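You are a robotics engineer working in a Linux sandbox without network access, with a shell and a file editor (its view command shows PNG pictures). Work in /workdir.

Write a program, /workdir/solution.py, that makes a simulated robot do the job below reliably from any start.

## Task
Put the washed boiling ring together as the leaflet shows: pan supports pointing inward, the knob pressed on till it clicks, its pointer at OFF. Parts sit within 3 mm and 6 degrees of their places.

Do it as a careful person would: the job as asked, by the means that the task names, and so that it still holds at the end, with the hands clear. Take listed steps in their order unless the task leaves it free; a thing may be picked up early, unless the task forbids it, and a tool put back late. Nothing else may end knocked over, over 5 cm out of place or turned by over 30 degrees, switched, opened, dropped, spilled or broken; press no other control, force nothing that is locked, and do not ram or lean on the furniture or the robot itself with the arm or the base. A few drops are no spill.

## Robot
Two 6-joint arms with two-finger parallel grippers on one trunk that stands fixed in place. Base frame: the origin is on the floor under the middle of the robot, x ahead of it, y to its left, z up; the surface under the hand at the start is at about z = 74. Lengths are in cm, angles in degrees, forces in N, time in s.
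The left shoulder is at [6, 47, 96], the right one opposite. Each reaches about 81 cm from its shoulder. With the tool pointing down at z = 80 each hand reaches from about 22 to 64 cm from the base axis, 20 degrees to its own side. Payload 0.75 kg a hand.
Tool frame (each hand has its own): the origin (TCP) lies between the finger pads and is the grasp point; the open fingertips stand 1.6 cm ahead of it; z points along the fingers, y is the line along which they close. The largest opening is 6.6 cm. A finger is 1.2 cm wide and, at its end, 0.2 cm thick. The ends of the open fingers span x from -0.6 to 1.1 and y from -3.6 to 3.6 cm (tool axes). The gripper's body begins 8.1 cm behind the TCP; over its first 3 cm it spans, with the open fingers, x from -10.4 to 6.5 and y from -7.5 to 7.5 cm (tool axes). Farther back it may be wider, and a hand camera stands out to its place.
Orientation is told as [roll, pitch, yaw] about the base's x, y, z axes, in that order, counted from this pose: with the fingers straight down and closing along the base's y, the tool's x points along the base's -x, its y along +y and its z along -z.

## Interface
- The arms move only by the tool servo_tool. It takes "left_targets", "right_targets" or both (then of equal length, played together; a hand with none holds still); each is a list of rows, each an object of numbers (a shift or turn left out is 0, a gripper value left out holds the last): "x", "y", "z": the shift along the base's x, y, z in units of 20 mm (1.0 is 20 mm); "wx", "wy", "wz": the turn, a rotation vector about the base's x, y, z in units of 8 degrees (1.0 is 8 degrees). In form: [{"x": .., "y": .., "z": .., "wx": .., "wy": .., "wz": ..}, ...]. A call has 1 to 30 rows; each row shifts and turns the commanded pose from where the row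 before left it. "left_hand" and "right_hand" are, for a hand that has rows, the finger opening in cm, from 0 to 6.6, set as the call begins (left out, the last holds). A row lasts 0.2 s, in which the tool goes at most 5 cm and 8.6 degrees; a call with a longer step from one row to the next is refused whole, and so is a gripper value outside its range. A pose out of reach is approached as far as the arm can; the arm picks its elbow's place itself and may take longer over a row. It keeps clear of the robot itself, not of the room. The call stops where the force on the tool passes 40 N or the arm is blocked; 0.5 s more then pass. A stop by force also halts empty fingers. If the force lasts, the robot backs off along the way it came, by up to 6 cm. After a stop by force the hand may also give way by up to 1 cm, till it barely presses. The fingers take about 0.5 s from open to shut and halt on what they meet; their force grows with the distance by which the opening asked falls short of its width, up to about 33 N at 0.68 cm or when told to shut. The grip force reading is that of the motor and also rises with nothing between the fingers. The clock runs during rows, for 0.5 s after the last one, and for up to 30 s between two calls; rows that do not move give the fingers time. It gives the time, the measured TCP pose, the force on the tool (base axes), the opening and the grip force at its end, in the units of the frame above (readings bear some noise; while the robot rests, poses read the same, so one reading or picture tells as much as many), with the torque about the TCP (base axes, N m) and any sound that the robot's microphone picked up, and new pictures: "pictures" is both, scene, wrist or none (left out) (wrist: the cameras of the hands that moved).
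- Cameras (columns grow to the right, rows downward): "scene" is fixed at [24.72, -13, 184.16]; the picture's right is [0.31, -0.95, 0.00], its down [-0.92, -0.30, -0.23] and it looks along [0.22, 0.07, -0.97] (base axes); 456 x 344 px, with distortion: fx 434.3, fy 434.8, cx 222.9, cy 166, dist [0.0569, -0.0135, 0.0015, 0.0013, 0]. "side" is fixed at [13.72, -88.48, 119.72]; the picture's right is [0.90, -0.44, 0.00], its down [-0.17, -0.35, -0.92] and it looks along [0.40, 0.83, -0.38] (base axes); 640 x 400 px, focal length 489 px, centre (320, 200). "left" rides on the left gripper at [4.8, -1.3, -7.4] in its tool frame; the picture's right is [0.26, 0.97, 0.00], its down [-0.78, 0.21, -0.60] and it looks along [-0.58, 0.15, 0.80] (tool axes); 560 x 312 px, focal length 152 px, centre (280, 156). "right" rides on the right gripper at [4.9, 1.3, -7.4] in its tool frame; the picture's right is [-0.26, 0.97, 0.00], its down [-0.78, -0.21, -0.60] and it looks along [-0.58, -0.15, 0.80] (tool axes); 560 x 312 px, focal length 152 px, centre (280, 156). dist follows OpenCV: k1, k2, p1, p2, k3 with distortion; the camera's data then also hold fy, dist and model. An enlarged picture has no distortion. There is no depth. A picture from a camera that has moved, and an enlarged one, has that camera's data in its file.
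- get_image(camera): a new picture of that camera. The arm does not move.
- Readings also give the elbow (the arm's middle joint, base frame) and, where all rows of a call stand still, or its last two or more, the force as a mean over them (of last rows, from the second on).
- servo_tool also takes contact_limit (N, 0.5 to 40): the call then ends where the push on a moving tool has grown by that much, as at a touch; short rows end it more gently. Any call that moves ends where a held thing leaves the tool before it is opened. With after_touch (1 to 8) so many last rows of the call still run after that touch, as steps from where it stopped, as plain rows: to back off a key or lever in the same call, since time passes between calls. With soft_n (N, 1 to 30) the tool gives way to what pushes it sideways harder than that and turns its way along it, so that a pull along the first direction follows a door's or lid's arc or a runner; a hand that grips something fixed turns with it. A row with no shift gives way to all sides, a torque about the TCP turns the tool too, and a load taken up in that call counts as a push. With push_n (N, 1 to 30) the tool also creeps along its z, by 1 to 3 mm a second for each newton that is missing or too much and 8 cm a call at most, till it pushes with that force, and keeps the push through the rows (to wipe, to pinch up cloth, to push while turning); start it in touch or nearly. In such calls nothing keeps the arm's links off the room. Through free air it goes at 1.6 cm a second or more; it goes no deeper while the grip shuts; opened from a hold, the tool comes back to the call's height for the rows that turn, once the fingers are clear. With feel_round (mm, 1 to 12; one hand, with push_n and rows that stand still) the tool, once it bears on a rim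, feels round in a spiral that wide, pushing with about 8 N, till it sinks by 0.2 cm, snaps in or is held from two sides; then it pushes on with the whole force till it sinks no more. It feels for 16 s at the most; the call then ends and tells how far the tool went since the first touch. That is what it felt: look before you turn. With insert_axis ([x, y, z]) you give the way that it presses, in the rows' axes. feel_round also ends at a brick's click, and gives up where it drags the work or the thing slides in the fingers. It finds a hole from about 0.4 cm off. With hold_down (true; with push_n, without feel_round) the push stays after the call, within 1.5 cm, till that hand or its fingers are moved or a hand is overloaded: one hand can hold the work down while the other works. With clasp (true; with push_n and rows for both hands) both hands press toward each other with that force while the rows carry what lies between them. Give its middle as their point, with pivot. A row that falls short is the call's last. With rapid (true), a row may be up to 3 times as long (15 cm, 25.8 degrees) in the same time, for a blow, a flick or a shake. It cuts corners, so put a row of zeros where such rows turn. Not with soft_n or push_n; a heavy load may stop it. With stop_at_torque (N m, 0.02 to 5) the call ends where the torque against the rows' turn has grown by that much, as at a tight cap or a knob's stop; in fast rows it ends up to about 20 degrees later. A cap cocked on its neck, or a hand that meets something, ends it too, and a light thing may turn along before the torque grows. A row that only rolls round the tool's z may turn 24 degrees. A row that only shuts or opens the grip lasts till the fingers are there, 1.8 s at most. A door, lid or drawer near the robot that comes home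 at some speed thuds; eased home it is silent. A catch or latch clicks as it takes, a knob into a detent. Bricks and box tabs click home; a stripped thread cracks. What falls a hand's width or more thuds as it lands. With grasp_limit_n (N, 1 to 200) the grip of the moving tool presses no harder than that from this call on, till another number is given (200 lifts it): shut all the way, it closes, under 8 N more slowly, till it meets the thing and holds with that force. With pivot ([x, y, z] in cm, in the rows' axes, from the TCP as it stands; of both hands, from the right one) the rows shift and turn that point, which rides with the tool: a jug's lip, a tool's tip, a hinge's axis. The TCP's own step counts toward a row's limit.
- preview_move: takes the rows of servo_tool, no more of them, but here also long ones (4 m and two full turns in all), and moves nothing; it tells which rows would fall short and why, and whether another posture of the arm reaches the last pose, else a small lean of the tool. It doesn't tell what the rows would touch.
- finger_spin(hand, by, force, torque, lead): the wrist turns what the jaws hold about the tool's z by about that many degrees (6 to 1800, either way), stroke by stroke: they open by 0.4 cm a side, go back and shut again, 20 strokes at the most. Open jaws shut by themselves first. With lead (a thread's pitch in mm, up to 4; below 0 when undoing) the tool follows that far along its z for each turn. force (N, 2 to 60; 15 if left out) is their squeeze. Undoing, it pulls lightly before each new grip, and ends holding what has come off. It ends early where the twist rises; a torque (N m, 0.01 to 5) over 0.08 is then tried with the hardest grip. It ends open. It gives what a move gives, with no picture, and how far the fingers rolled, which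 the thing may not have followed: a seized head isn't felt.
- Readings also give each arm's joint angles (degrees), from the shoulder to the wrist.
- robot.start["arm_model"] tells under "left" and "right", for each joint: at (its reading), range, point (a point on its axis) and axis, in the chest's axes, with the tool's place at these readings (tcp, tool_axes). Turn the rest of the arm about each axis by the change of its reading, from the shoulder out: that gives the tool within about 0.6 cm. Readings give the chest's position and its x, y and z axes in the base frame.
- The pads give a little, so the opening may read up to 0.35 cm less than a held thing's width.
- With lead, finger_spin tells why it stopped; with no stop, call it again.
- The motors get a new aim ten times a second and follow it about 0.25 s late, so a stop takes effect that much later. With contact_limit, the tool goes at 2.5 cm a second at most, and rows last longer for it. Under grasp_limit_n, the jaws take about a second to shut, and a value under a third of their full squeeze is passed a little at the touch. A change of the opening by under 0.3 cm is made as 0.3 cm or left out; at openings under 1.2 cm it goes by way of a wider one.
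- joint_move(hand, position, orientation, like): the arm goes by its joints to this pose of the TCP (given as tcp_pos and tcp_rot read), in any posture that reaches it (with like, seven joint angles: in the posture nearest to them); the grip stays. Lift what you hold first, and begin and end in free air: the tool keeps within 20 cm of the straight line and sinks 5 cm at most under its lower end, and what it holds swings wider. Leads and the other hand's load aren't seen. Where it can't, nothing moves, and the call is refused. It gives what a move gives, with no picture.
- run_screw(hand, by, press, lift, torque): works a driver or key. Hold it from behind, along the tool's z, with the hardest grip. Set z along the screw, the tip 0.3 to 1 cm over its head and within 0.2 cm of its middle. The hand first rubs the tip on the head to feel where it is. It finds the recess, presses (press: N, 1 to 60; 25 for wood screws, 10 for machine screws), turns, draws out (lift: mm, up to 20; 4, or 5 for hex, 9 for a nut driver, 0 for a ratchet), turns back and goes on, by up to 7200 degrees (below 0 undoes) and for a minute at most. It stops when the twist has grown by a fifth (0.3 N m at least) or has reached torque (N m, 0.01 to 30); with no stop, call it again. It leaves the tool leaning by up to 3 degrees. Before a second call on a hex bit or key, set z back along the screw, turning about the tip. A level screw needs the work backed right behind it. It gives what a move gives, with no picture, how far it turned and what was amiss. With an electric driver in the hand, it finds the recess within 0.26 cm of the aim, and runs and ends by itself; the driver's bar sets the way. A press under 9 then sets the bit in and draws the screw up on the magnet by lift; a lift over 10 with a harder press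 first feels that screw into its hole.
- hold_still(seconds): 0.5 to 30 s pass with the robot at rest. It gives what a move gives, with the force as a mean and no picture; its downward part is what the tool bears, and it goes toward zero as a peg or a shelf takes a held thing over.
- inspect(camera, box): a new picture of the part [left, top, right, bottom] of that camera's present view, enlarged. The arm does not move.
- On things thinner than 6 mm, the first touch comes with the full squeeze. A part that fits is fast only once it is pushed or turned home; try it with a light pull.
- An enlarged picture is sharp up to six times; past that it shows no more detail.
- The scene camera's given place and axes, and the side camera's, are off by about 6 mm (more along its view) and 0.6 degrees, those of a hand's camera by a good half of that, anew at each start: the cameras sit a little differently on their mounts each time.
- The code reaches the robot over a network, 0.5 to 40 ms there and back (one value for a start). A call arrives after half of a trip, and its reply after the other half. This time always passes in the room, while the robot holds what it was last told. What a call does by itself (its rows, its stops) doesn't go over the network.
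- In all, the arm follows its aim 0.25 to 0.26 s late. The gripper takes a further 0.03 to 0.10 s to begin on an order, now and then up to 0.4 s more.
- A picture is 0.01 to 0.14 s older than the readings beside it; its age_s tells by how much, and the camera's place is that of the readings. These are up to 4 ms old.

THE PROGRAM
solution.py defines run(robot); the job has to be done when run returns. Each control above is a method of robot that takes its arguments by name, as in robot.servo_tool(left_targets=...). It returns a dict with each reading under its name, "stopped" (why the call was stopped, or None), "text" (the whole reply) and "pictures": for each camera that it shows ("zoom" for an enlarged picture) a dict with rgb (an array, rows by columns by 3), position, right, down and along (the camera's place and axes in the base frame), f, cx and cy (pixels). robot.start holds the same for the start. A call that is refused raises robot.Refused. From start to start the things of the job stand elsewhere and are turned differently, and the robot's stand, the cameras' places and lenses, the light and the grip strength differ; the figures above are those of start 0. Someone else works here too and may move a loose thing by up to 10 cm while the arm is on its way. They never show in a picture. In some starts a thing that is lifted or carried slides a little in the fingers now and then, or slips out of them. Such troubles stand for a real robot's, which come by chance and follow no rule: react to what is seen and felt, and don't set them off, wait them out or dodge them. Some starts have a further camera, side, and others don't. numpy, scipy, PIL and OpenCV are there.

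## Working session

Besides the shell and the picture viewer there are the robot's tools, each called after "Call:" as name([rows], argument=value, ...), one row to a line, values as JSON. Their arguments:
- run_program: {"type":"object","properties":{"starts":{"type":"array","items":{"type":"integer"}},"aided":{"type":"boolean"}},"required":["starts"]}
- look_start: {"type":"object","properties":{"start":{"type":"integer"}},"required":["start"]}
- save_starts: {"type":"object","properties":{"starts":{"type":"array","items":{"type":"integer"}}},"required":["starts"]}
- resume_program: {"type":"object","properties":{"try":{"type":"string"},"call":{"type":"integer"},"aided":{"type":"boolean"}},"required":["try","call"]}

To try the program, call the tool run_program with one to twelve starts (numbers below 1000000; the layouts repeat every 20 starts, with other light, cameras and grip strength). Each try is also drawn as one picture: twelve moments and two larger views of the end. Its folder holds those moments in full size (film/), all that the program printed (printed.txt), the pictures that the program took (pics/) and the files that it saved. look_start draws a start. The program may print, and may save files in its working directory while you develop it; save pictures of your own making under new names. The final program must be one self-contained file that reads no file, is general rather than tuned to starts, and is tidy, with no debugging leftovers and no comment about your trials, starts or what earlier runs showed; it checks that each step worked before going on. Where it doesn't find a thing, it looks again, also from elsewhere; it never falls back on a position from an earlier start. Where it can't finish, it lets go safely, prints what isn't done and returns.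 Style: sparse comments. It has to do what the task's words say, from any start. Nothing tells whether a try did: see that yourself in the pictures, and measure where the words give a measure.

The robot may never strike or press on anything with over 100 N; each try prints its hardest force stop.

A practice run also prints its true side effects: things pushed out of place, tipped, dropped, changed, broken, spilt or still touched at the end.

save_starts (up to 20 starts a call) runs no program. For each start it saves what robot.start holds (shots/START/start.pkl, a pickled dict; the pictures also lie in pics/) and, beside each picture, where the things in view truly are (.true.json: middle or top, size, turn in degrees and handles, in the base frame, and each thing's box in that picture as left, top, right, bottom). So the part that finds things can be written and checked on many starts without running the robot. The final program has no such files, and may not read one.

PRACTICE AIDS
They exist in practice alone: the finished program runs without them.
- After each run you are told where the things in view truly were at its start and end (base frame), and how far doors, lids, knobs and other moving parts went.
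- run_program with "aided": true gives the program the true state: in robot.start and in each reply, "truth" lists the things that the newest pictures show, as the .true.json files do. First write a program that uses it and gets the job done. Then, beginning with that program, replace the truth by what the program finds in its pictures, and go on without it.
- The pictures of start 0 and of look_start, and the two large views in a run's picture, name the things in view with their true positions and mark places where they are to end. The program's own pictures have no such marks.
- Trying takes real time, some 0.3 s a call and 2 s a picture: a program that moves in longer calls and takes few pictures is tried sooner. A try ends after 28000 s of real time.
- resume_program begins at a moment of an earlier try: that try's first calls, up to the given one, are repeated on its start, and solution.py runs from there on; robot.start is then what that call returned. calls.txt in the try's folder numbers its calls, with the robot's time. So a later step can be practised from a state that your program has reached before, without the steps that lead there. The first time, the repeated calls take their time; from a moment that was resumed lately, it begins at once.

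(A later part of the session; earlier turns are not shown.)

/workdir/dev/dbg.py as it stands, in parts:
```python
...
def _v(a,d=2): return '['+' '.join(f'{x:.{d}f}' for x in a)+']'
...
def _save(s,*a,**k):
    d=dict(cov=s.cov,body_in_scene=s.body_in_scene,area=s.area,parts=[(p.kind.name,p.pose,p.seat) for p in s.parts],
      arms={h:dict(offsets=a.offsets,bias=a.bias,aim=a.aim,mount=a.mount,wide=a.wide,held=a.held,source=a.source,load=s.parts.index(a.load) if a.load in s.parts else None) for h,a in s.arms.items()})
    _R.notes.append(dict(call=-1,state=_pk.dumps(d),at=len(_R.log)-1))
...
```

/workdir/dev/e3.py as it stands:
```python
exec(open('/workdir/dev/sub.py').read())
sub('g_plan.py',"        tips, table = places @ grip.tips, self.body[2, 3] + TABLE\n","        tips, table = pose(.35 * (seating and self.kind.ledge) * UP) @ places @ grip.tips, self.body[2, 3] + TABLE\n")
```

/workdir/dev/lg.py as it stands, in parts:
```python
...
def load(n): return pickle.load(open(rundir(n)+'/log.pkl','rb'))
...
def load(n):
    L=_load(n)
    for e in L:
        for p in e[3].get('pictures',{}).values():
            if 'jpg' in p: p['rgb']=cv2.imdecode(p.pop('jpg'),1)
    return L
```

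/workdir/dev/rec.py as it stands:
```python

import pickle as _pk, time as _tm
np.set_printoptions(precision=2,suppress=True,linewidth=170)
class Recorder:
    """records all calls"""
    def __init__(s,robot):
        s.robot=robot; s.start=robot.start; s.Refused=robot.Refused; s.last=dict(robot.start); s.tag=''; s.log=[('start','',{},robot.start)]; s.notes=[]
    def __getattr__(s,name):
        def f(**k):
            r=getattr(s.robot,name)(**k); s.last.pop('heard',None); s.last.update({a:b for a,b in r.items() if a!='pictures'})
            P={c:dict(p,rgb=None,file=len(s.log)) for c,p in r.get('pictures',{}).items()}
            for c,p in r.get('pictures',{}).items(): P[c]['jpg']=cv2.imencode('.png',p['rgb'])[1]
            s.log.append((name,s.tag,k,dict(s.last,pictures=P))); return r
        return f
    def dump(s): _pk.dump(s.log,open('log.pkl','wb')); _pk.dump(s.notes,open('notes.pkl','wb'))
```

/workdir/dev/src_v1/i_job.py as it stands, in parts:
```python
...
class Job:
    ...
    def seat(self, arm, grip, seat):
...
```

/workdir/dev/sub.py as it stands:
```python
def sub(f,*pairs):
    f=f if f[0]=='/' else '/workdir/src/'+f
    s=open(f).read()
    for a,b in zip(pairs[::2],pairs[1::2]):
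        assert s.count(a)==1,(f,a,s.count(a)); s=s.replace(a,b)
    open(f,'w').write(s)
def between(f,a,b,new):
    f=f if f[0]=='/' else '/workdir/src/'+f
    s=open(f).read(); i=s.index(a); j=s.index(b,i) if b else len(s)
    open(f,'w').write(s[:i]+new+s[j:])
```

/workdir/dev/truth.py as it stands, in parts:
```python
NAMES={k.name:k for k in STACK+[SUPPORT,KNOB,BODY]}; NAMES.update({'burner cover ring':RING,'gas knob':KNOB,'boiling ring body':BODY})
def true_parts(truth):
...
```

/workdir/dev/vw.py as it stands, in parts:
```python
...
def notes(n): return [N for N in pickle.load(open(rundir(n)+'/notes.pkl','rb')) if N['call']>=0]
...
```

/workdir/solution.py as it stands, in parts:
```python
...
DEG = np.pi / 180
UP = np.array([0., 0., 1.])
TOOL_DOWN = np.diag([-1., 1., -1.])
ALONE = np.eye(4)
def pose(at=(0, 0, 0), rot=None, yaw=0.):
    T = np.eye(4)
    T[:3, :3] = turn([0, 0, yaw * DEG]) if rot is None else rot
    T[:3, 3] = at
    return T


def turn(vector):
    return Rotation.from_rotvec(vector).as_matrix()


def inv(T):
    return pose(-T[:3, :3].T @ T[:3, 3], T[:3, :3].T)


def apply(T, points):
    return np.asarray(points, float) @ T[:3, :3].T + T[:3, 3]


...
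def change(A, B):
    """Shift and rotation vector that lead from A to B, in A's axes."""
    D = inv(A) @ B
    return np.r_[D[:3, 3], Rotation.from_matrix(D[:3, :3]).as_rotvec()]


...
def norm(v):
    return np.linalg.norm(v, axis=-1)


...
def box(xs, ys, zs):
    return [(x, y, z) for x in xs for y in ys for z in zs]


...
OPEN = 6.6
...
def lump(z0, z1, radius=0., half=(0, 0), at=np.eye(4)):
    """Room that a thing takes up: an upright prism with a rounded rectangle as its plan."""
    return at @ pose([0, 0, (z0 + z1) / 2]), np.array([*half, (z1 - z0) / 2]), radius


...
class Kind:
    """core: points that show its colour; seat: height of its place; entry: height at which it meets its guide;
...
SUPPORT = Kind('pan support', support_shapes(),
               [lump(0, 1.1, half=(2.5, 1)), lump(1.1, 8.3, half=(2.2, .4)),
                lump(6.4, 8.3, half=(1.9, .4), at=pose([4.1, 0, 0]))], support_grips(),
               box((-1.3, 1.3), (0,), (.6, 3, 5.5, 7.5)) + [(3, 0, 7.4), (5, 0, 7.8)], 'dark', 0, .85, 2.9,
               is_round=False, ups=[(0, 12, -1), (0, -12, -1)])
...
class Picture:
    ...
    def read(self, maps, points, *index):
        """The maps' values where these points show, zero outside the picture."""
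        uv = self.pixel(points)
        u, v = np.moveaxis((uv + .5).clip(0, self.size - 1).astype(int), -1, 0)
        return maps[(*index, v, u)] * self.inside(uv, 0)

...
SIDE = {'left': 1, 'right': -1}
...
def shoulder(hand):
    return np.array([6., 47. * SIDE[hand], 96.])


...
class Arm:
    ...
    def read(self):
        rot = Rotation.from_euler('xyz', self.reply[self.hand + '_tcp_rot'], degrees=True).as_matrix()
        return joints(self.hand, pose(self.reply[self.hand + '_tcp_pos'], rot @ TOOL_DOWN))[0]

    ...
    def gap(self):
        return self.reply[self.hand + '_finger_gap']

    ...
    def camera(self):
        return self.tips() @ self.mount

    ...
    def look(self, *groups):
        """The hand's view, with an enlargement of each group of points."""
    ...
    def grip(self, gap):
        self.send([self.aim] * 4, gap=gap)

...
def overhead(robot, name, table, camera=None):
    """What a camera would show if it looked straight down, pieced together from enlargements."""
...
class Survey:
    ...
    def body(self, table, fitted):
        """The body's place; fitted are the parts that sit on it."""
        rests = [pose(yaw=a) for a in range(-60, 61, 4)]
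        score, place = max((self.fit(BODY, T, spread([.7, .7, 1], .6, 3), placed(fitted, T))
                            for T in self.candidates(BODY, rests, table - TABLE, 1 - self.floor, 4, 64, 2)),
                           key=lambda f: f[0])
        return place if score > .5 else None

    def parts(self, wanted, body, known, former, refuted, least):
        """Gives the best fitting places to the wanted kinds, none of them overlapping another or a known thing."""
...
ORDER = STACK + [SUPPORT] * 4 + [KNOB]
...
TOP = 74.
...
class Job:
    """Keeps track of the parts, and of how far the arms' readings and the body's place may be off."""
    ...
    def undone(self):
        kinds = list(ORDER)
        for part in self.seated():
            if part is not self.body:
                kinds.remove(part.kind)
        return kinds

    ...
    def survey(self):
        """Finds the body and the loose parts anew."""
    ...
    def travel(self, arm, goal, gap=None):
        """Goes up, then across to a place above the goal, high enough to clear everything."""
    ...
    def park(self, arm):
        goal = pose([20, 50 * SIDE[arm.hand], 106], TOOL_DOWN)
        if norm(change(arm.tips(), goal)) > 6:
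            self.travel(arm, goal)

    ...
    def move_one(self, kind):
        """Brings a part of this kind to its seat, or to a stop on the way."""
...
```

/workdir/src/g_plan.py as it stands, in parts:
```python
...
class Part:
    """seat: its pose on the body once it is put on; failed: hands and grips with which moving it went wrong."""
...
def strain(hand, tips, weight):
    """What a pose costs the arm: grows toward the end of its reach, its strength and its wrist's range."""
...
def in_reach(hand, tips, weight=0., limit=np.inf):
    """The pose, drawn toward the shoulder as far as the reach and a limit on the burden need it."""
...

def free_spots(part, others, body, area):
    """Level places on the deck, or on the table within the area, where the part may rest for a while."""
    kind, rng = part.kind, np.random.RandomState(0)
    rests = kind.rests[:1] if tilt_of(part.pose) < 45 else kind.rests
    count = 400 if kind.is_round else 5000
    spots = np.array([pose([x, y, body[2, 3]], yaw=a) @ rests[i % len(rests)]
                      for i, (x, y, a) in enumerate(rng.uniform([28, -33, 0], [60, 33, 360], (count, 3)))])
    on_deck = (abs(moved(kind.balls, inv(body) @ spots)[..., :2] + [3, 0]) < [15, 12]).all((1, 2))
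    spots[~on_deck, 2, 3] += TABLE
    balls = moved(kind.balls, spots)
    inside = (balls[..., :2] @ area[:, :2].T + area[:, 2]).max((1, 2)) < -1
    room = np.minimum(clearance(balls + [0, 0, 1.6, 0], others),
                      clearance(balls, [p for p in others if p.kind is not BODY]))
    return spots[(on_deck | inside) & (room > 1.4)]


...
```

```bash
cd /workdir; grep -v '   body' runs/031_start16/dbg.txt | cut -c1-190 | head -24; for s in 8 9; do echo == $s; grep -v '   body' runs/031_start$s/dbg.txt | grep -B4 -A3 '^Looking' | cut -c1-190; done; ls runs/031_start16/film
```

```text
CAL left [0.16 0.03 0.12 -2.00 1.44 1.90] [52.45 11.78 80.89] tilt 0.0 yaw 2.9 true [53.30 12.30 81.00] tilt 0.0 yaw 3.0
CAL right [1.62 0.11 -0.04 -3.59 -0.07 -1.49] [52.89 12.35 80.95] tilt 0.0 yaw 3.5 true [53.30 12.30 81.00] tilt 0.0 yaw 3.0
  view #45 found 11 of 11
SURVEY #45 t=87 e crown [55.6 46.0 75.6]; e crown [36.6 -10.7 75.3]; knob [48.6 -6.8 75.1]; ner cap [74.4 45.6 74.8]; support [70.6 -20.2 78.1]; er ring [61.4 -10.0 74.6]; support [37.3 -22.
TAKE drip dish left lean 0 w 0.3 cost 0.1 at [39.80 39.75 73.86] tilt 1.3 yaw -0.0 #45 t=87
   part #49 m=0.80 n=486 q=0.60/0.60 d[0.2 0.2 0.2 1.5 0.0 0.1] [-11.24 28.30 -6.97] tilt 0.2 yaw -3.4  TRUE c[-11.24 28.22 -6.10] err[-0.00 0.08 0.03] tilt 0
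   part #53 m=0.81 n=479 q=0.61/0.61 d[-0.0 0.1 0.0 0.1 -0.3 0.0] [-11.27 28.36 -6.95] tilt 0.3 yaw -3.4  TRUE c[-11.24 28.22 -6.10] err[-0.03 0.14 0.05] tilt 0
   lifted #59 burden 9.00 of 15.10
   load #62 m=0.70 n=422 q=0.51/0.52 d[-0.1 0.2 -0.2 3.0 1.3 -0.0] gap 0.08 [-11.03 28.00 -4.15] tilt 4.0 yaw -163.0  TRUE c[-11.05 28.01 -3.40] err[-0.03 0.03 0.15] tilt 3
 SEAT [0.00 0.00 0.00] tilt 0.0 yaw 90.0 #62
Looking again: the left arm stopped: stopped in row 29 (left hand): the held thing left the tool; the commanded pose is now the measured one.
  view #76 found 10 of 11
  view #83 found 0 of 1
  view #90 found 0 of 1
  view #97 found 0 of 1
  view #106 found 0 of 1
  view #113 found 0 of 1
  view #120 found 0 of 1
SURVEY #122 t=208 e crown [55.7 46.0 75.6]; e crown [36.6 -10.7 75.6]; ner cap [74.5 45.5 74.8]; er ring [61.3 -10.0 74.7]; knob [48.6 -6.8 75.1]; support [70.5 -20.2 78.2]; support [37.3 -2
Looking again: the drip dish is not to be seen.
  view #132 found 10 of 11
  view #139 found 0 of 1
  view #146 found 0 of 1
  view #153 found 0 of 1
== 8
   part #191 m=0.93 n=375 q=0.67/0.67 d[-0.1 -0.1 0.0 0.3 -0.2 -0.0] [8.86 -21.92 -6.79] tilt 0.6 yaw -3.5  TRUE c[8.70 -21.90 -6.60] err[0.16 -0.02 0.24] tilt 0
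   lifted #195 burden 12.30 of 15.10
   load #198 m=0.86 n=277 q=0.63/0.63 d[0.2 0.0 0.0 -0.2 -0.3 0.3] gap 1.52 [8.79 -21.87 -4.35] tilt 0.2 yaw 56.2  TRUE c[8.71 -21.80 -4.10] err[0.08 -0.07 0.18] tilt 1
 SEAT [0.00 0.00 4.42] tilt 0.0 yaw 90.0 #198
Looking again: the right arm stopped: stopped in row 15 (right hand): the held thing left the tool; the commanded pose is now the measured one.
  view #212 found 8 of 8
SURVEY #212 t=316 e crown [72.5 30.1 75.6]; ner cap [62.9 39.5 74.9]; knob [45.3 -22.6 75.1]; support [51.7 -32.2 78.2]; support [34.2 -33.1 78.2]; support [62.3 -32.0 78.1]; support [39.8 -
TAKE cover ring right lean -14 w 1.7 cost 0.7 at [54.91 -17.85 74.13] tilt 0.5 yaw -0.0 #212 t=316
   part #216 m=0.90 n=373 q=0.66/0.66 d[0.1 -0.0 0.0 0.2 0.2 -0.0] [7.70 -19.40 -6.84] tilt 0.4 yaw -3.5  TRUE c[7.57 -19.41 -6.60] err[0.13 0.01 0.19] tilt 0
   part #220 m=0.91 n=366 q=0.66/0.66 d[0.0 -0.1 0.0 0.2 -0.0 -0.0] [7.70 -19.47 -6.82] tilt 0.5 yaw -3.5  TRUE c[7.57 -19.41 -6.60] err[0.13 -0.06 0.21] tilt 0
Looking again: the right arm stopped: stopped in row 10 (right hand): the held thing left the tool; the commanded pose is now the measured one.
  view #237 found 8 of 8
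SURVEY #237 t=362 e crown [72.5 30.1 75.6]; knob [45.3 -22.5 75.1]; ner cap [62.9 39.5 74.9]; support [62.3 -32.0 78.1]; support [51.7 -32.2 78.2]; support [34.2 -33.0 78.2]; er ring [54.7 -
TAKE cover ring right lean -14 w 1.7 cost 0.9 at [54.69 -17.72 74.22] tilt 1.3 yaw -0.0 #237 t=362
== 9
   part #102 m=0.87 n=692 q=0.65/0.65 d[-0.0 -0.0 0.0 -0.1 0.0 0.0] [1.26 22.14 -7.04] tilt 0.1 yaw 4.1  TRUE c[1.47 22.10 -4.50] err[-0.20 0.05 -0.04] tilt 0
   lifted #108 burden 10.63 of 15.10
   load #111 m=0.80 n=573 q=0.57/0.57 d[-0.0 0.0 -0.0 0.1 -0.0 0.0] gap 2.49 [1.26 22.07 -4.23] tilt 0.1 yaw -15.6  TRUE c[1.47 22.00 -1.70] err[-0.22 0.07 -0.03] tilt 0
 SEAT [0.00 0.00 0.40] tilt 0.0 yaw -30.0 #111
Looking again: the left arm stopped: stopped in row 9 (left hand): the held thing left the tool; the commanded pose is now the measured one.
  view #124 found 10 of 10
SURVEY #124 t=192 knob [45.0 -10.9 75.1]; e crown [35.3 -9.7 75.5]; ner cap [68.1 48.6 74.8]; er head [53.6 33.1 76.5]; e crown [54.0 45.5 75.6]; er ring [56.3 -9.9 74.8]; support [65.2 -19.
TAKE burner head left lean 14 w 2.6 cost 0.3 at [53.68 33.09 73.98] tilt 1.5 yaw -0.0 #124 t=192
--
TAKE large flame crown left lean -21 w 1.8 cost 2.1 at [35.33 -9.75 74.46] tilt 2.2 yaw 0.0 #180 t=280
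   part #185 m=0.88 n=630 q=0.64/0.64 d[0.4 0.0 -0.3 1.4 1.0 0.1] [-13.48 -22.28 -6.73] tilt 0.7 yaw 4.2  TRUE c[-13.69 -22.07 -5.90] err[0.20 -0.20 0.27] tilt 0
   part #189 m=0.84 n=686 q=0.60/0.59 d[-0.1 0.0 0.0 0.0 0.1 0.0] [-13.62 -22.25 -6.70] tilt 0.6 yaw 4.2  TRUE c[-13.69 -22.07 -5.90] err[0.07 -0.18 0.30] tilt 0
   settle False #197 [-0.17 -0.55 0.79]
Looking again: the fingers did not get to the large flame crown.
  view #211 found 9 of 9
SURVEY #211 t=321 knob [45.1 -11.0 75.2]; ner cap [68.2 48.5 74.9]; e crown [54.2 45.4 75.6]; er ring [56.3 -10.0 75.0]; support [65.3 -20.0 78.2]; e crown [36.9 -13.4 75.4]; support [33.1 -
TAKE large flame crown left lean -28 w 1.8 cost 3.0 at [36.94 -13.38 74.26] tilt 0.7 yaw 0.0 #211 t=321
--
   part #220 m=0.81 n=715 q=0.58/0.58 d[-0.1 0.0 0.0 0.0 -0.1 -0.0] [-11.79 -25.65 -6.73] tilt 0.7 yaw 4.2  TRUE c[-11.94 -25.56 -5.90] err[0.15 -0.09 0.27] tilt 0
   lifted #226 burden 14.98 of 15.10
   load #229 m=0.76 n=587 q=0.56/0.56 d[0.1 0.1 0.0 0.1 -0.0 0.1] gap 1.75 [-12.19 -25.35 -4.74] tilt 0.6 yaw 94.4  TRUE c[-12.26 -25.28 -3.90] err[0.07 -0.08 0.26] tilt 1
 SEAT [0.00 0.00 2.80] tilt 0.0 yaw 180.0 #229
Looking again: the left arm stopped: stopped in row 7 (left hand): the force on the tool passed its limit at 40 N (the readings are from after the stop); the commanded pose is now the measur
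 LAY [37.25 -13.28 74.30] tilt 0.7 yaw 90.0 #230
   load #236 m=0.77 n=583 q=0.57/0.57 d[0.0 0.0 -0.0 -0.0 -0.1 0.0] gap 1.75 [-11.72 -25.92 -4.62] tilt 1.1 yaw 94.5  TRUE c[-11.82 -25.85 -3.80] err[0.09 -0.05 0.28] tilt 1
   dip #241 short 0.19 F [0 1 6]
--
   CHECK small flame crown OK #438 m=0.80 n=321 q=0.62/0.62 d[-0.0 0.1 -0.0 -0.2 -0.7 -0.0] [0.01 0.07 2.79] tilt 0.7 yaw -40.0  TRUE c[0.11 -0.05 4.50] err[-0.12 0.14 -0.01] tilt 0
TAKE burner cap left lean -21 w 5.0 cost 0.4 at [68.22 48.49 74.19] tilt 0.0 yaw 0.0 #438 t=656
   part #442 m=0.89 n=168 q=0.77/0.77 d[-0.1 0.2 -0.2 0.3 -0.1 -0.0] [14.45 38.37 -7.12] tilt 0.3 yaw 4.0  TRUE c[14.79 37.96 -6.20] err[-0.34 0.40 -0.07] tilt 0
   part #446 m=0.96 n=235 q=0.78/0.78 d[-0.0 -0.1 -0.0 0.1 -0.0 -0.0] [14.44 38.31 -7.14] tilt 0.5 yaw 4.0  TRUE c[14.79 37.96 -6.20] err[-0.36 0.34 -0.09] tilt 0
Looking again: the left arm stopped: stopped in row 9 (left hand): the held thing left the tool; the commanded pose is now the measured one.
  view #466 found 6 of 6
SURVEY #466 t=688 knob [44.8 -10.6 75.3]; ner cap [67.0 48.6 74.8]; support [65.5 -20.0 78.4]; support [33.3 -22.0 78.4]; support [43.8 -21.4 78.4]; support [50.5 -21.6 78.4]
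TAKE burner cap left lean 21 w 5.0 cost 0.8 at [66.96 48.58 73.91] tilt 0.6 yaw -0.0 #466 t=688
00_0s.png
01_28s.png
02_73s.png
03_113s.png
04_173s.png
05_208s.png
06_299s.png
07_368s.png
08_486s.png
09_586s.png
10_700s.png
11_769s.png
```

View /workdir/runs/031_start16/film.png

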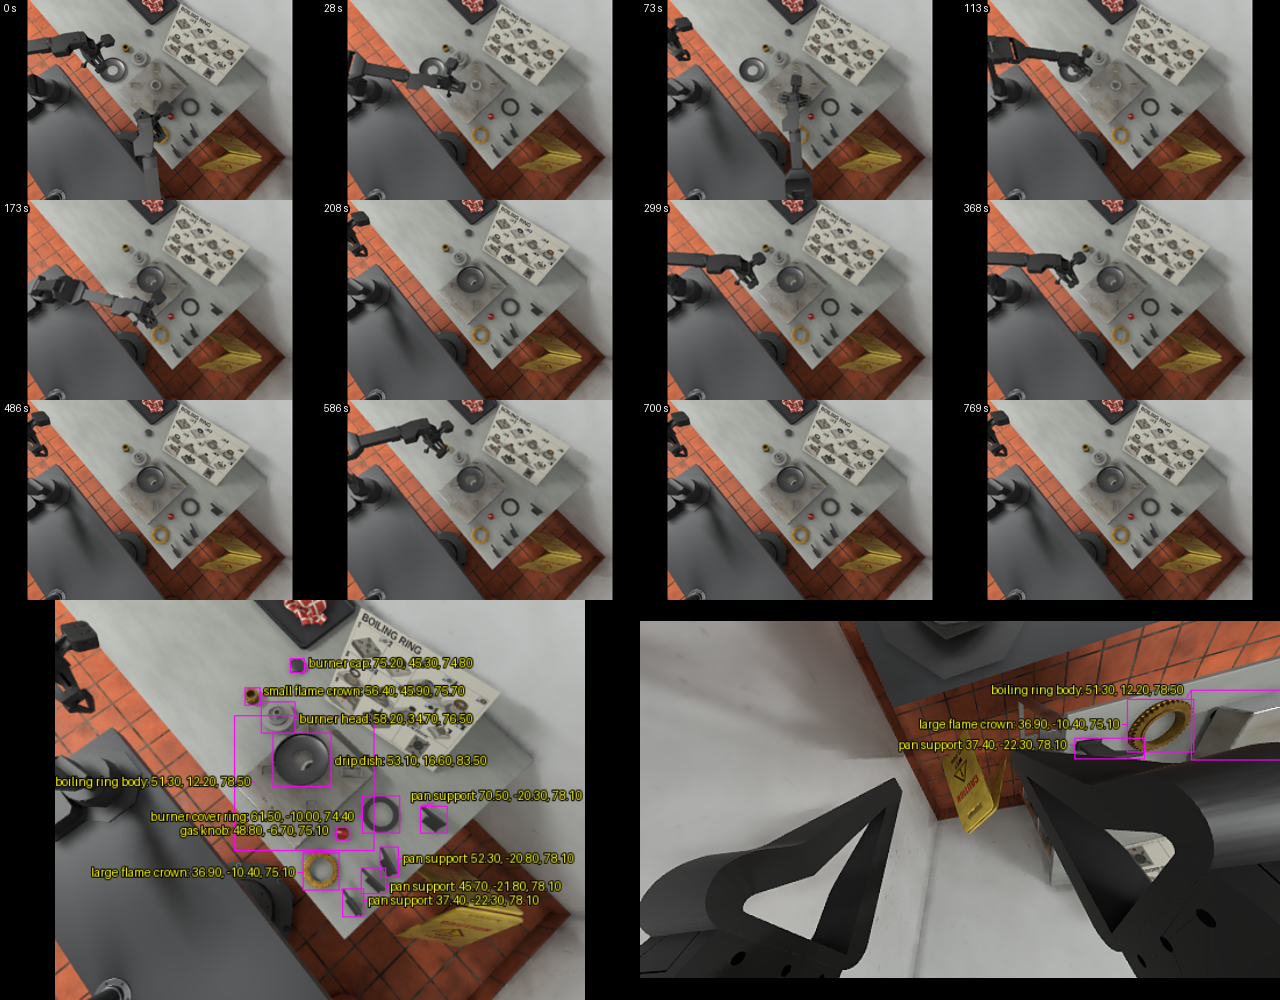

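```bash
cd /workdir; cat > /tmp/ed.py <<'E'
exec(open('/workdir/dev/sub.py').read())
sub('g_plan.py','def free_spots(','''def viewpoints(point, swings=(-50, 0, 50)):
    """Hands and poses from which a hand's camera looks at the point, the easiest first."""
    found = []
    for hand in SIDE:
        toward = point - shoulder(hand)
        for swing, lean, roll in box((0,), (0, 15, 30, 45), swings):
            tips = pose(point, yaw=np.arctan2(toward[1], toward[0]) / DEG + swing) @ pose(
                rot=turn([0, -lean * DEG, 0]) @ turn(roll * DEG * UP) @ TOOL_DOWN) @ pose([0, 0, -10])
            near = in_reach(hand, tips)
            found.append((min(strain(hand, near, 0), 9) + norm((near - tips)[:3, 3]) + lean / 30, hand, near))
    return [view for _, *view in sorted(found, key=lambda f: f[0])]


def free_spots(''')
E
python /tmp/ed.py; cat > dev/x9.py <<'E'
def _main(R):
    J=Job(R); J.survey(); rng=np.random.RandomState(int(abs(_B[0][0,3]*1000+_B[0][1,3]*77)))
    keep={0:0,1:1,2:2,3:4,4:2,5:3}[int(abs(_B[0][0,3]*10))%6]
    class Dropped(Exception): pass
    print('Looking keep',keep)
    def drop(arm,goal):
        f=arm.follow; u=rng.uniform(.25,1.05)
        def follow(path,speed=3.,gap=None,touching=False):
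            if speed==2. and arm.load:
                f(path[:max(1,int(u*len(path)))],speed); T=arm.tips()@arm.held; arm.grip(min(6.6,arm.gap()+1.6)); raise Dropped(T)
            f(path,speed,gap,touching)
        arm.follow=follow
        try: J.travel(arm,goal)
        finally: arm.follow=f
    while len(ORDER)-len(J.undone())<keep: J.move_one(J.undone()[0])
    J.put_on=lambda arm,seat,grip:drop(arm,J.body.pose@pose((arm.load.kind.entry+2-arm.load.kind.seat)*UP)@seat@inv(arm.held))
    J.lay_down=lambda arm,place:drop(arm,pose(2*UP)@place@inv(arm.held))
    todo=J.undone(); todo.remove(SUPPORT); 
    for kind in todo:
        try:
            for _ in range(3): J.move_one(kind)
            continue
        except Trouble as e:
            print('Looking again',e)
            for a in J.arms.values():
                if a.load: a.grip(OPEN); J.parts.remove(a.load); a.load=None
            continue
        except Dropped as d: T=d.args[0]
        arm=[a for a in J.arms.values() if a.load][0]; part=arm.load; arm.load=None; J.parts.remove(part)
        for a in J.arms.values(): J.park(a)
        _save(J); at=len(R.log); overhead(R,'scene',TOP)
        tp=[t for t in true_parts(R.last['truth']) if t.kind is kind and not any(p.kind is kind and norm((apply(p.pose,kind.middle)-t.t['centre'])[:2])<2.5 for p in J.parts)]
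        if not tp: print('Looking DROP',kind.name,'gone'); continue
        t=min(tp,key=lambda t:norm(np.array(t.t['centre'])[:2]-T[:2,3])).t; c=np.array(t['centre'])
        print(f"Looking DROP {kind.name} from {_v(apply(inv(_B[0])@T,kind.middle),0)} to {_v(apply(inv(_B[0]),c),1)} tilt {t['tilt']}")
        views=viewpoints(c); N=dict(call=-2,at=at,kind=kind.name,drop=T,truth=t,views=[])
        for hand,tips in [views[0],next(v for v in views if v[0]==views[0][0] and norm(change(views[0][1],v[1])[3:])>40*DEG)]:
            a=J.arms[hand]; J.travel(a,tips,OPEN); a.look(c+np.array(box(*[(-1,1)]*3))*kind.radius*.8)
            N['views'].append(dict(call=len(R.log)-1,hand=hand,camera=a.camera(),fingers=inv(a.mount),gap=a.gap()))
        R.notes.append(N)
        J.parts.append(Part(Kind('junk',[],[lump(c[2]-3,t['foot_top_z'][1],kind.radius*.8,at=pose([c[0],c[1],0]))],is_round=False),ALONE)); NAMES['junk']=J.parts[-1].kind
E
sed -i "s/^_sv=.*//" dev/dbg.py; dev/mk.sh rec.py truth.py dbg.py x9.py; python -c "
import solution as s,numpy as np
for v in s.viewpoints(np.array([50,10,76.]))[:4]: print(v[0],v[1].round(2))" | head -20
```

```text
left [[-0.74  0.64  0.2  48.02]
 [ 0.62  0.77 -0.17 11.67]
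 [-0.26  0.   -0.97 85.66]
 [ 0.    0.    0.    1.  ]]
left [[ 0.02  0.98  0.2  48.02]
 [ 0.99  0.02 -0.17 11.67]
 [-0.17  0.2  -0.97 85.66]
 [ 0.    0.    0.    1.  ]]
left [[-0.97 -0.15  0.2  48.02]
 [-0.19  0.97 -0.17 11.67]
 [-0.17 -0.2  -0.97 85.66]
 [ 0.    0.    0.    1.  ]]
left [[ 0.  1.  0. 50.]
 [ 1. -0.  0. 10.]
 [ 0.  0. -1. 86.]
 [ 0.  0.  0.  1.]]
```

Call:
run_program(starts=[10], aided=true)

```text
start 10: the program ran to its end; ended at 631 s after 432 calls; force stops 0; side effects: ring pilot was dropped, not set down; ring support0 was dropped, not set down; ring support2 was dropped, not set down; picture: runs/032_start10/film.png
truly, at the start (base frame, cm): boiling ring body middle [47.1, 6.4, 78.5], turned -88.0 degrees; pan support middle [34.3, -25.9, 78.1], turned -99.0 degrees; pan support middle [41.1, -26.6, 78.1], turned -72.0 degrees; pan support middle [49.0, -26.4, 78.1], turned -74.0 degrees; pan support middle [57.5, -26.0, 78.1], turned -119.0 degrees; drip dish middle [38.1, 33.9, 74.9], turned -4.0 degrees; burner head middle [55.6, 27.1, 76.5], turned -91.0 degrees; large flame crown middle [35.7, -14.8, 75.1], turned -90.0 degrees; burner cover ring middle [59.1, -14.8, 74.4], turned -92.0 degrees; small flame crown middle [54.8, 39.3, 75.7], turned 125.0 degrees; burner cap middle [63.8, 39.0, 74.8], turned 4.0 degrees; gas knob middle [47.1, -18.0, 75.1], turned -100.0 degrees
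truly, at the end (base frame, cm): boiling ring body middle [47.1, 6.4, 78.5], turned -88.0 degrees; pan support middle [38.5, -10.2, 78.1], turned 173.0 degrees; pan support middle [41.0, -26.6, 78.1], turned -71.0 degrees; pan support middle [47.3, -8.7, 78.8], turned -117.0 degrees; pan support middle [53.1, -12.9, 74.7], turned -178.0 degrees; drip dish middle [49.2, 6.5, 81.9], turned 47.0 degrees; burner head middle [49.2, 6.5, 83.9], turned -100.0 degrees; large flame crown middle [44.9, 2.1, 85.1], turned -48.0 degrees; burner cover ring middle [42.5, -15.6, 74.4], turned -117.0 degrees; small flame crown middle [52.7, 17.5, 82.7], turned 118.0 degrees; burner cap middle [56.3, 15.8, 83.0], turned -109.0 degrees; gas knob middle [45.5, -26.7, 75.1], turned -84.0 degrees; boiling ring leaflet middle [81.0, -4.3, 87.3], turned -85.0 degrees
Looking keep 2
Looking DROP large flame crown from [-4 -4 9] to [-4.3 -4.2 4.1] tilt 27
Looking DROP cover ring from [-6 -21 5] to [-5.9 -21.5 -5.3] tilt 14
Looking DROP small flame crown from [6 12 13] to [4.1 10.8 1.7] tilt 0
Looking DROP burner cap from [6 7 11] to [7.5 9.1 2.0] tilt 45
Looking DROP pan support from [1 -18 16] to [3.3 -19.5 -6.3] tilt 95
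Looking DROP pan support from [-4 -15 15] to [-2.3 -15.1 -2.2] tilt 4
Looking DROP pan support from [-7 -13 16] to [-11.2 -16.3 -2.9] tilt 0
Looking again no grip brings the knob to its seat
 cpu 76
```

Call:
run_program(starts=[11,13,14,15,17,18], aided=true)

```text
start 11: the program ran to its end; ended at 119 s after 53 calls; force stops 0; side effects: none; picture: runs/033_start11/film.png
truly, at the start (base frame, cm): boiling ring body middle [46.3, 11.1, 78.5], turned -94.0 degrees; pan support middle [30.2, -20.4, 78.1], turned -101.0 degrees; pan support middle [36.5, -20.7, 78.1], turned -84.0 degrees; pan support middle [48.1, -21.7, 78.1], turned -78.0 degrees; pan support middle [65.2, -11.0, 78.1], turned -107.0 degrees; drip dish middle [38.4, 38.1, 74.9], turned 175.0 degrees; burner head middle [54.8, 33.3, 76.5], turned -93.0 degrees; large flame crown middle [35.7, -9.8, 75.1], turned -90.0 degrees; burner cover ring middle [56.5, -10.0, 74.4], turned -90.0 degrees; small flame crown middle [66.1, 36.3, 75.7], turned 162.0 degrees; burner cap middle [65.6, 48.4, 74.8], turned -27.0 degrees; gas knob middle [46.1, -11.6, 75.1], turned -70.0 degrees
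truly, at the end (base frame, cm): boiling ring body middle [46.3, 11.1, 78.5], turned -94.0 degrees; pan support middle [30.2, -20.4, 78.1], turned -101.0 degrees; pan support middle [36.5, -20.7, 78.1], turned -84.0 degrees; pan support middle [48.1, -21.7, 78.1], turned -78.0 degrees; pan support middle [65.2, -11.0, 78.1], turned -107.0 degrees; drip dish middle [34.0, 34.7, 74.9], turned 175.0 degrees; burner head middle [54.8, 33.3, 76.5], turned -93.0 degrees; large flame crown middle [35.7, -9.8, 75.1], turned -90.0 degrees; burner cover ring middle [56.5, -10.0, 74.4], turned -90.0 degrees; small flame crown middle [66.1, 36.3, 75.7], turned 162.0 degrees; burner cap middle [65.6, 48.4, 74.8], turned -27.0 degrees; gas knob middle [46.1, -11.6, 75.1], turned -70.0 degrees
Looking keep 2
Traceback (most recent call last):

start 13: the program ran to its end; ended at 370 s after 211 calls; force stops 0; side effects: none; picture: runs/033_start13/film.png
truly, at the start (base frame, cm): boiling ring body middle [49.1, 2.4, 78.5], turned -93.0 degrees; pan support middle [34.9, -30.6, 78.1], turned -82.0 degrees; pan support middle [41.0, -31.0, 78.1], turned -66.0 degrees; pan support middle [49.3, -31.5, 78.1], turned -109.0 degrees; pan support middle [56.4, -32.7, 78.1], turned -97.0 degrees; drip dish middle [36.9, 34.2, 74.9], turned 134.0 degrees; burner head middle [59.6, 25.1, 76.5], turned -76.0 degrees; large flame crown middle [35.6, -19.5, 75.1], turned -92.0 degrees; burner cover ring middle [63.1, -20.2, 74.4], turned -102.0 degrees; small flame crown middle [57.4, 38.3, 75.7], turned -1.0 degrees; burner cap middle [71.0, 29.4, 74.8], turned -156.0 degrees; gas knob middle [46.0, -19.5, 75.1], turned -94.0 degrees
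truly, at the end (base frame, cm): boiling ring body middle [49.1, 2.4, 78.5], turned -93.0 degrees; pan support middle [29.3, -30.9, 74.7], turned -89.0 degrees; pan support middle [36.8, -33.6, 75.9], turned -84.0 degrees; pan support middle [42.1, -28.3, 75.9], turned -83.0 degrees; pan support middle [39.4, -23.8, 76.1], turned 178.0 degrees; drip dish middle [47.6, 20.7, 78.9], turned 27.0 degrees; burner head middle [48.0, 0.9, 85.9], turned -68.0 degrees; large flame crown middle [35.4, -19.4, 75.1], turned -93.0 degrees; burner cover ring middle [63.1, -20.2, 74.4], turned -102.0 degrees; small flame crown middle [57.4, 38.3, 75.7], turned -1.0 degrees; burner cap middle [71.0, 29.4, 74.8], turned -156.0 degrees; gas knob middle [51.4, -23.3, 75.2], turned -130.0 degrees; boiling ring leaflet middle [83.9, -3.0, 87.3], turned -90.0 degrees
Looking keep 0
Looking DROP drip dish from [-0 13 7] to [-3.3 17.2 -1.8] tilt 35
Looking DROP burner head from [0 1 12] to [-3.0 -1.6 4.9] tilt 59
Looking again no grip brings the large flame crown to its seat
Looking again no grip brings the cover ring to its seat
Looking again no grip brings the small flame crown to its seat
Looking again no grip brings the burner cap to its seat
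Looking DROP pan support from [-3 -12 18] to [-10.0 -26.8 -5.0] tilt 77
Looking DROP pan support from [-1 -24 18] to [-7.4 -31.0 -5.1] tilt 111
Looking again the pan support is not where it was
Looking again the knob is not where it was
 cpu 67

start 14: the program ran to its end; ended at 582 s after 435 calls; force stops 0; side effects: ring support1 on the floor; picture: runs/033_start14/film.png
truly, at the start (base frame, cm): boiling ring body middle [45.1, 1.4, 78.5], turned -93.0 degrees; pan support middle [34.7, -30.3, 78.1], turned -95.0 degrees; pan support middle [44.0, -28.7, 78.1], turned -86.0 degrees; pan support middle [49.2, -32.9, 78.1], turned -85.0 degrees; pan support middle [66.8, -18.1, 78.1], turned -103.0 degrees; drip dish middle [35.1, 34.6, 74.9], turned 168.0 degrees; burner head middle [61.4, 23.5, 76.5], turned -101.0 degrees; large flame crown middle [35.7, -19.8, 75.1], turned -90.0 degrees; burner cover ring middle [57.4, -20.7, 74.4], turned -92.0 degrees; small flame crown middle [65.0, 37.7, 75.7], turned 14.0 degrees; burner cap middle [56.5, 38.6, 74.8], turned 144.0 degrees; gas knob middle [46.6, -18.1, 75.1], turned 47.0 degrees
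truly, at the end (base frame, cm): 
Looking keep 2
Looking DROP large flame crown from [-5 -9 10] to [-5.2 -17.0 -2.6] tilt 45
Looking DROP cover ring from [8 -12 9] to [6.5 -23.5 -6.6] tilt 180
Looking DROP small flame crown gone
Looking DROP burner cap gone
Looking DROP pan support gone
Looking DROP pan support gone
Looking DROP pan support gone
Looking DROP knob gone
 cpu 76

start 15: the program ran to its end; ended at 562 s after 370 calls; force stops 0; side effects: ring support2 on the floor; picture: runs/033_start15/film.png
truly, at the start (base frame, cm): boiling ring body middle [51.4, -7.9, 78.5], turned -90.0 degrees; pan support middle [30.7, -41.1, 78.1], turned -88.0 degrees; pan support middle [43.4, -37.5, 78.1], turned -92.0 degrees; pan support middle [50.4, -41.8, 78.1], turned -86.0 degrees; pan support middle [68.5, -36.2, 78.1], turned -117.0 degrees; drip dish middle [35.8, 16.0, 74.9], turned -89.0 degrees; burner head middle [56.7, 13.4, 76.5], turned -79.0 degrees; large flame crown middle [34.9, -28.7, 75.1], turned -89.0 degrees; burner cover ring middle [55.5, -29.2, 74.4], turned -86.0 degrees; small flame crown middle [53.9, 27.8, 75.7], turned 174.0 degrees; burner cap middle [63.8, 25.8, 74.8], turned 122.0 degrees; gas knob middle [44.9, -26.0, 75.1], turned 116.0 degrees
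truly, at the end (base frame, cm): boiling ring body middle [51.4, -7.9, 78.5], turned -90.0 degrees; pan support middle [46.8, -22.2, 78.7], turned -95.0 degrees; pan support middle [51.4, -33.9, 74.7], turned 153.0 degrees; pan support middle [22.4, -58.6, 0.7], turned 176.0 degrees; pan support middle [68.5, -36.2, 78.1], turned -117.0 degrees; drip dish middle [40.6, 23.4, 74.9], turned -89.0 degrees; burner head middle [53.4, -1.3, 83.6], turned -35.0 degrees; large flame crown middle [41.2, -30.1, 75.1], turned -113.0 degrees; burner cover ring middle [54.1, -15.3, 82.5], turned -126.0 degrees; small flame crown middle [41.9, -1.8, 82.7], turned 107.0 degrees; burner cap middle [30.1, 10.3, 74.8], turned -123.0 degrees; gas knob middle [50.8, -23.0, 75.1], turned 95.0 degrees; boiling ring leaflet middle [82.3, -0.9, 87.3], turned -88.0 degrees
Looking keep 0
Looking again the drip dish is not where it was
Looking DROP burner head from [0 2 9] to [0.1 6.7 2.6] tilt 4
Looking DROP large flame crown from [-11 -12 10] to [-11.5 -22.0 -5.9] tilt 0
Looking DROP cover ring from [1 -7 9] to [0.6 -7.4 1.5] tilt 12
Looking DROP small flame crown from [-11 6 9] to [-11.5 6.1 1.7] tilt 0
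Looking DROP burner cap from [5 12 9] to [-23.3 18.2 -6.2] tilt 180
Looking DROP pan support from [-7 -14 9] to [-2.0 -26.0 -6.3] tilt 95
Looking DROP pan support from [-3 -27 11] to [-2.0 -26.0 -6.3] tilt 95
Looking DROP pan support from [-9 -18 10] to [-6.6 -14.3 -2.3] tilt 8
Looking again no grip brings the knob to its seat
 cpu 72

start 17: the program ran to its end; ended at 602 s after 372 calls; force stops 0; side effects: ring support0 on the floor; picture: runs/033_start17/film.png
truly, at the start (base frame, cm): boiling ring body middle [47.9, 2.4, 78.5], turned -91.0 degrees; pan support middle [34.1, -31.1, 78.1], turned -67.0 degrees; pan support middle [41.4, -32.0, 78.1], turned -92.0 degrees; pan support middle [52.5, -30.4, 78.1], turned -98.0 degrees; pan support middle [60.3, -31.2, 78.1], turned -77.0 degrees; drip dish middle [33.7, 31.4, 74.9], turned 111.0 degrees; burner head middle [54.3, 24.1, 76.5], turned -90.0 degrees; large flame crown middle [37.7, -18.3, 75.1], turned -87.0 degrees; burner cover ring middle [59.1, -18.7, 74.4], turned 177.0 degrees; small flame crown middle [50.5, 34.3, 75.7], turned 28.0 degrees; burner cap middle [65.2, 21.9, 74.8], turned 176.0 degrees; gas knob middle [49.1, -18.8, 75.1], turned -47.0 degrees
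truly, at the end (base frame, cm): boiling ring body middle [47.9, 2.4, 78.5], turned -91.0 degrees; pan support middle [32.9, -4.7, 0.7], turned 88.0 degrees; pan support middle [60.9, -25.6, 74.7], turned 179.0 degrees; pan support middle [41.1, -6.9, 86.0], turned -128.0 degrees; pan support middle [60.0, -31.5, 78.1], turned -72.0 degrees; drip dish middle [41.9, 25.0, 74.9], turned 74.0 degrees; burner head middle [54.9, 20.6, 76.5], turned -96.0 degrees; large flame crown middle [48.8, 0.8, 83.5], turned 174.0 degrees; burner cover ring middle [38.1, 3.2, 82.3], turned -96.0 degrees; small flame crown middle [50.5, 34.3, 75.7], turned 28.0 degrees; burner cap middle [56.3, 8.6, 82.7], turned 156.0 degrees; gas knob middle [49.1, -18.8, 75.1], turned -47.0 degrees
Looking keep 0
Looking DROP drip dish from [-5 15 6] to [-8.4 22.4 -6.1] tilt 0
Looking DROP burner head from [4 15 8] to [4.7 18.3 -4.5] tilt 0
Looking DROP large flame crown from [-1 -1 9] to [-1.1 -1.6 2.5] tilt 16
Looking DROP cover ring from [-12 1 9] to [-11.8 0.6 1.3] tilt 9
Looking again no grip brings the small flame crown to its seat
Looking DROP burner cap from [6 7 9] to [6.3 6.3 1.7] tilt 0
Looking DROP pan support from [-7 -8 8] to [-8.6 -9.4 5.0] tilt 0
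Looking DROP pan support from [-1 -13 17] to [-8.6 -9.4 5.0] tilt 0
Looking DROP pan support from [-8 -22 18] to [-8.6 -9.4 5.0] tilt 0
Looking again no grip brings the knob to its seat
 cpu 96

start 18: the program ran to its end; ended at 594 s after 414 calls; force stops 0; side effects: ring pilot was dropped, not set down; ring support1 was dropped, not set down; ring cap was dropped, not set down; ring crown was dropped, not set down; picture: runs/033_start18/film.png
truly, at the start (base frame, cm): boiling ring body middle [45.5, 15.5, 78.5], turned -90.0 degrees; pan support middle [27.6, -12.9, 78.1], turned -84.0 degrees; pan support middle [37.2, -16.0, 78.1], turned -96.0 degrees; pan support middle [49.6, -16.5, 78.1], turned -98.0 degrees; pan support middle [65.0, -4.7, 78.1], turned -90.0 degrees; drip dish middle [39.3, 40.4, 74.9], turned -90.0 degrees; burner head middle [55.6, 38.5, 76.5], turned -80.0 degrees; large flame crown middle [35.7, -4.8, 75.1], turned -90.0 degrees; burner cover ring middle [56.5, -5.0, 74.4], turned -90.0 degrees; small flame crown middle [67.1, 39.6, 75.7], turned 108.0 degrees; burner cap middle [60.8, 54.0, 74.8], turned -66.0 degrees; gas knob middle [45.8, -3.5, 75.1], turned -143.0 degrees
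truly, at the end (base frame, cm): boiling ring body middle [45.5, 15.5, 78.5], turned -90.0 degrees; pan support middle [33.3, -21.8, 78.1], turned 105.0 degrees; pan support middle [29.4, -4.1, 74.7], turned -178.0 degrees; pan support middle [43.3, 5.6, 82.0], turned -135.0 degrees; pan support middle [65.0, -4.7, 78.1], turned -90.0 degrees; drip dish middle [47.6, 15.5, 81.9], turned -66.0 degrees; burner head middle [52.9, 18.2, 83.8], turned -105.0 degrees; large flame crown middle [41.5, -11.7, 75.1], turned 52.0 degrees; burner cover ring middle [37.1, -9.1, 76.2], turned -136.0 degrees; small flame crown middle [84.8, 45.8, 75.7], turned 128.0 degrees; burner cap middle [57.1, 36.2, 74.8], turned -62.0 degrees; gas knob middle [49.9, -9.3, 75.1], turned -37.0 degrees; boiling ring leaflet middle [80.4, 4.4, 87.3], turned -89.0 degrees
Looking keep 1
Looking DROP burner head from [1 2 8] to [5.4 2.7 2.8] tilt 1
Looking DROP large flame crown gone
Looking DROP cover ring from [-10 -23 5] to [-9.0 -23.9 -4.7] tilt 20
Looking DROP small flame crown from [13 13 10] to [37.3 30.3 -5.3] tilt 180
Looking DROP burner cap from [11 22 9] to [9.6 20.7 -6.2] tilt 0
Looking DROP pan support from [-8 -7 9] to [-4.2 -9.9 1.0] tilt 98
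Looking DROP pan support from [-15 -23 10] to [-14.2 -37.3 -2.9] tilt 93
Looking DROP pan support from [-11 -27 10] to [-18.1 -19.6 -6.3] tilt 95
Looking again the knob is not where it was
 cpu 79
```

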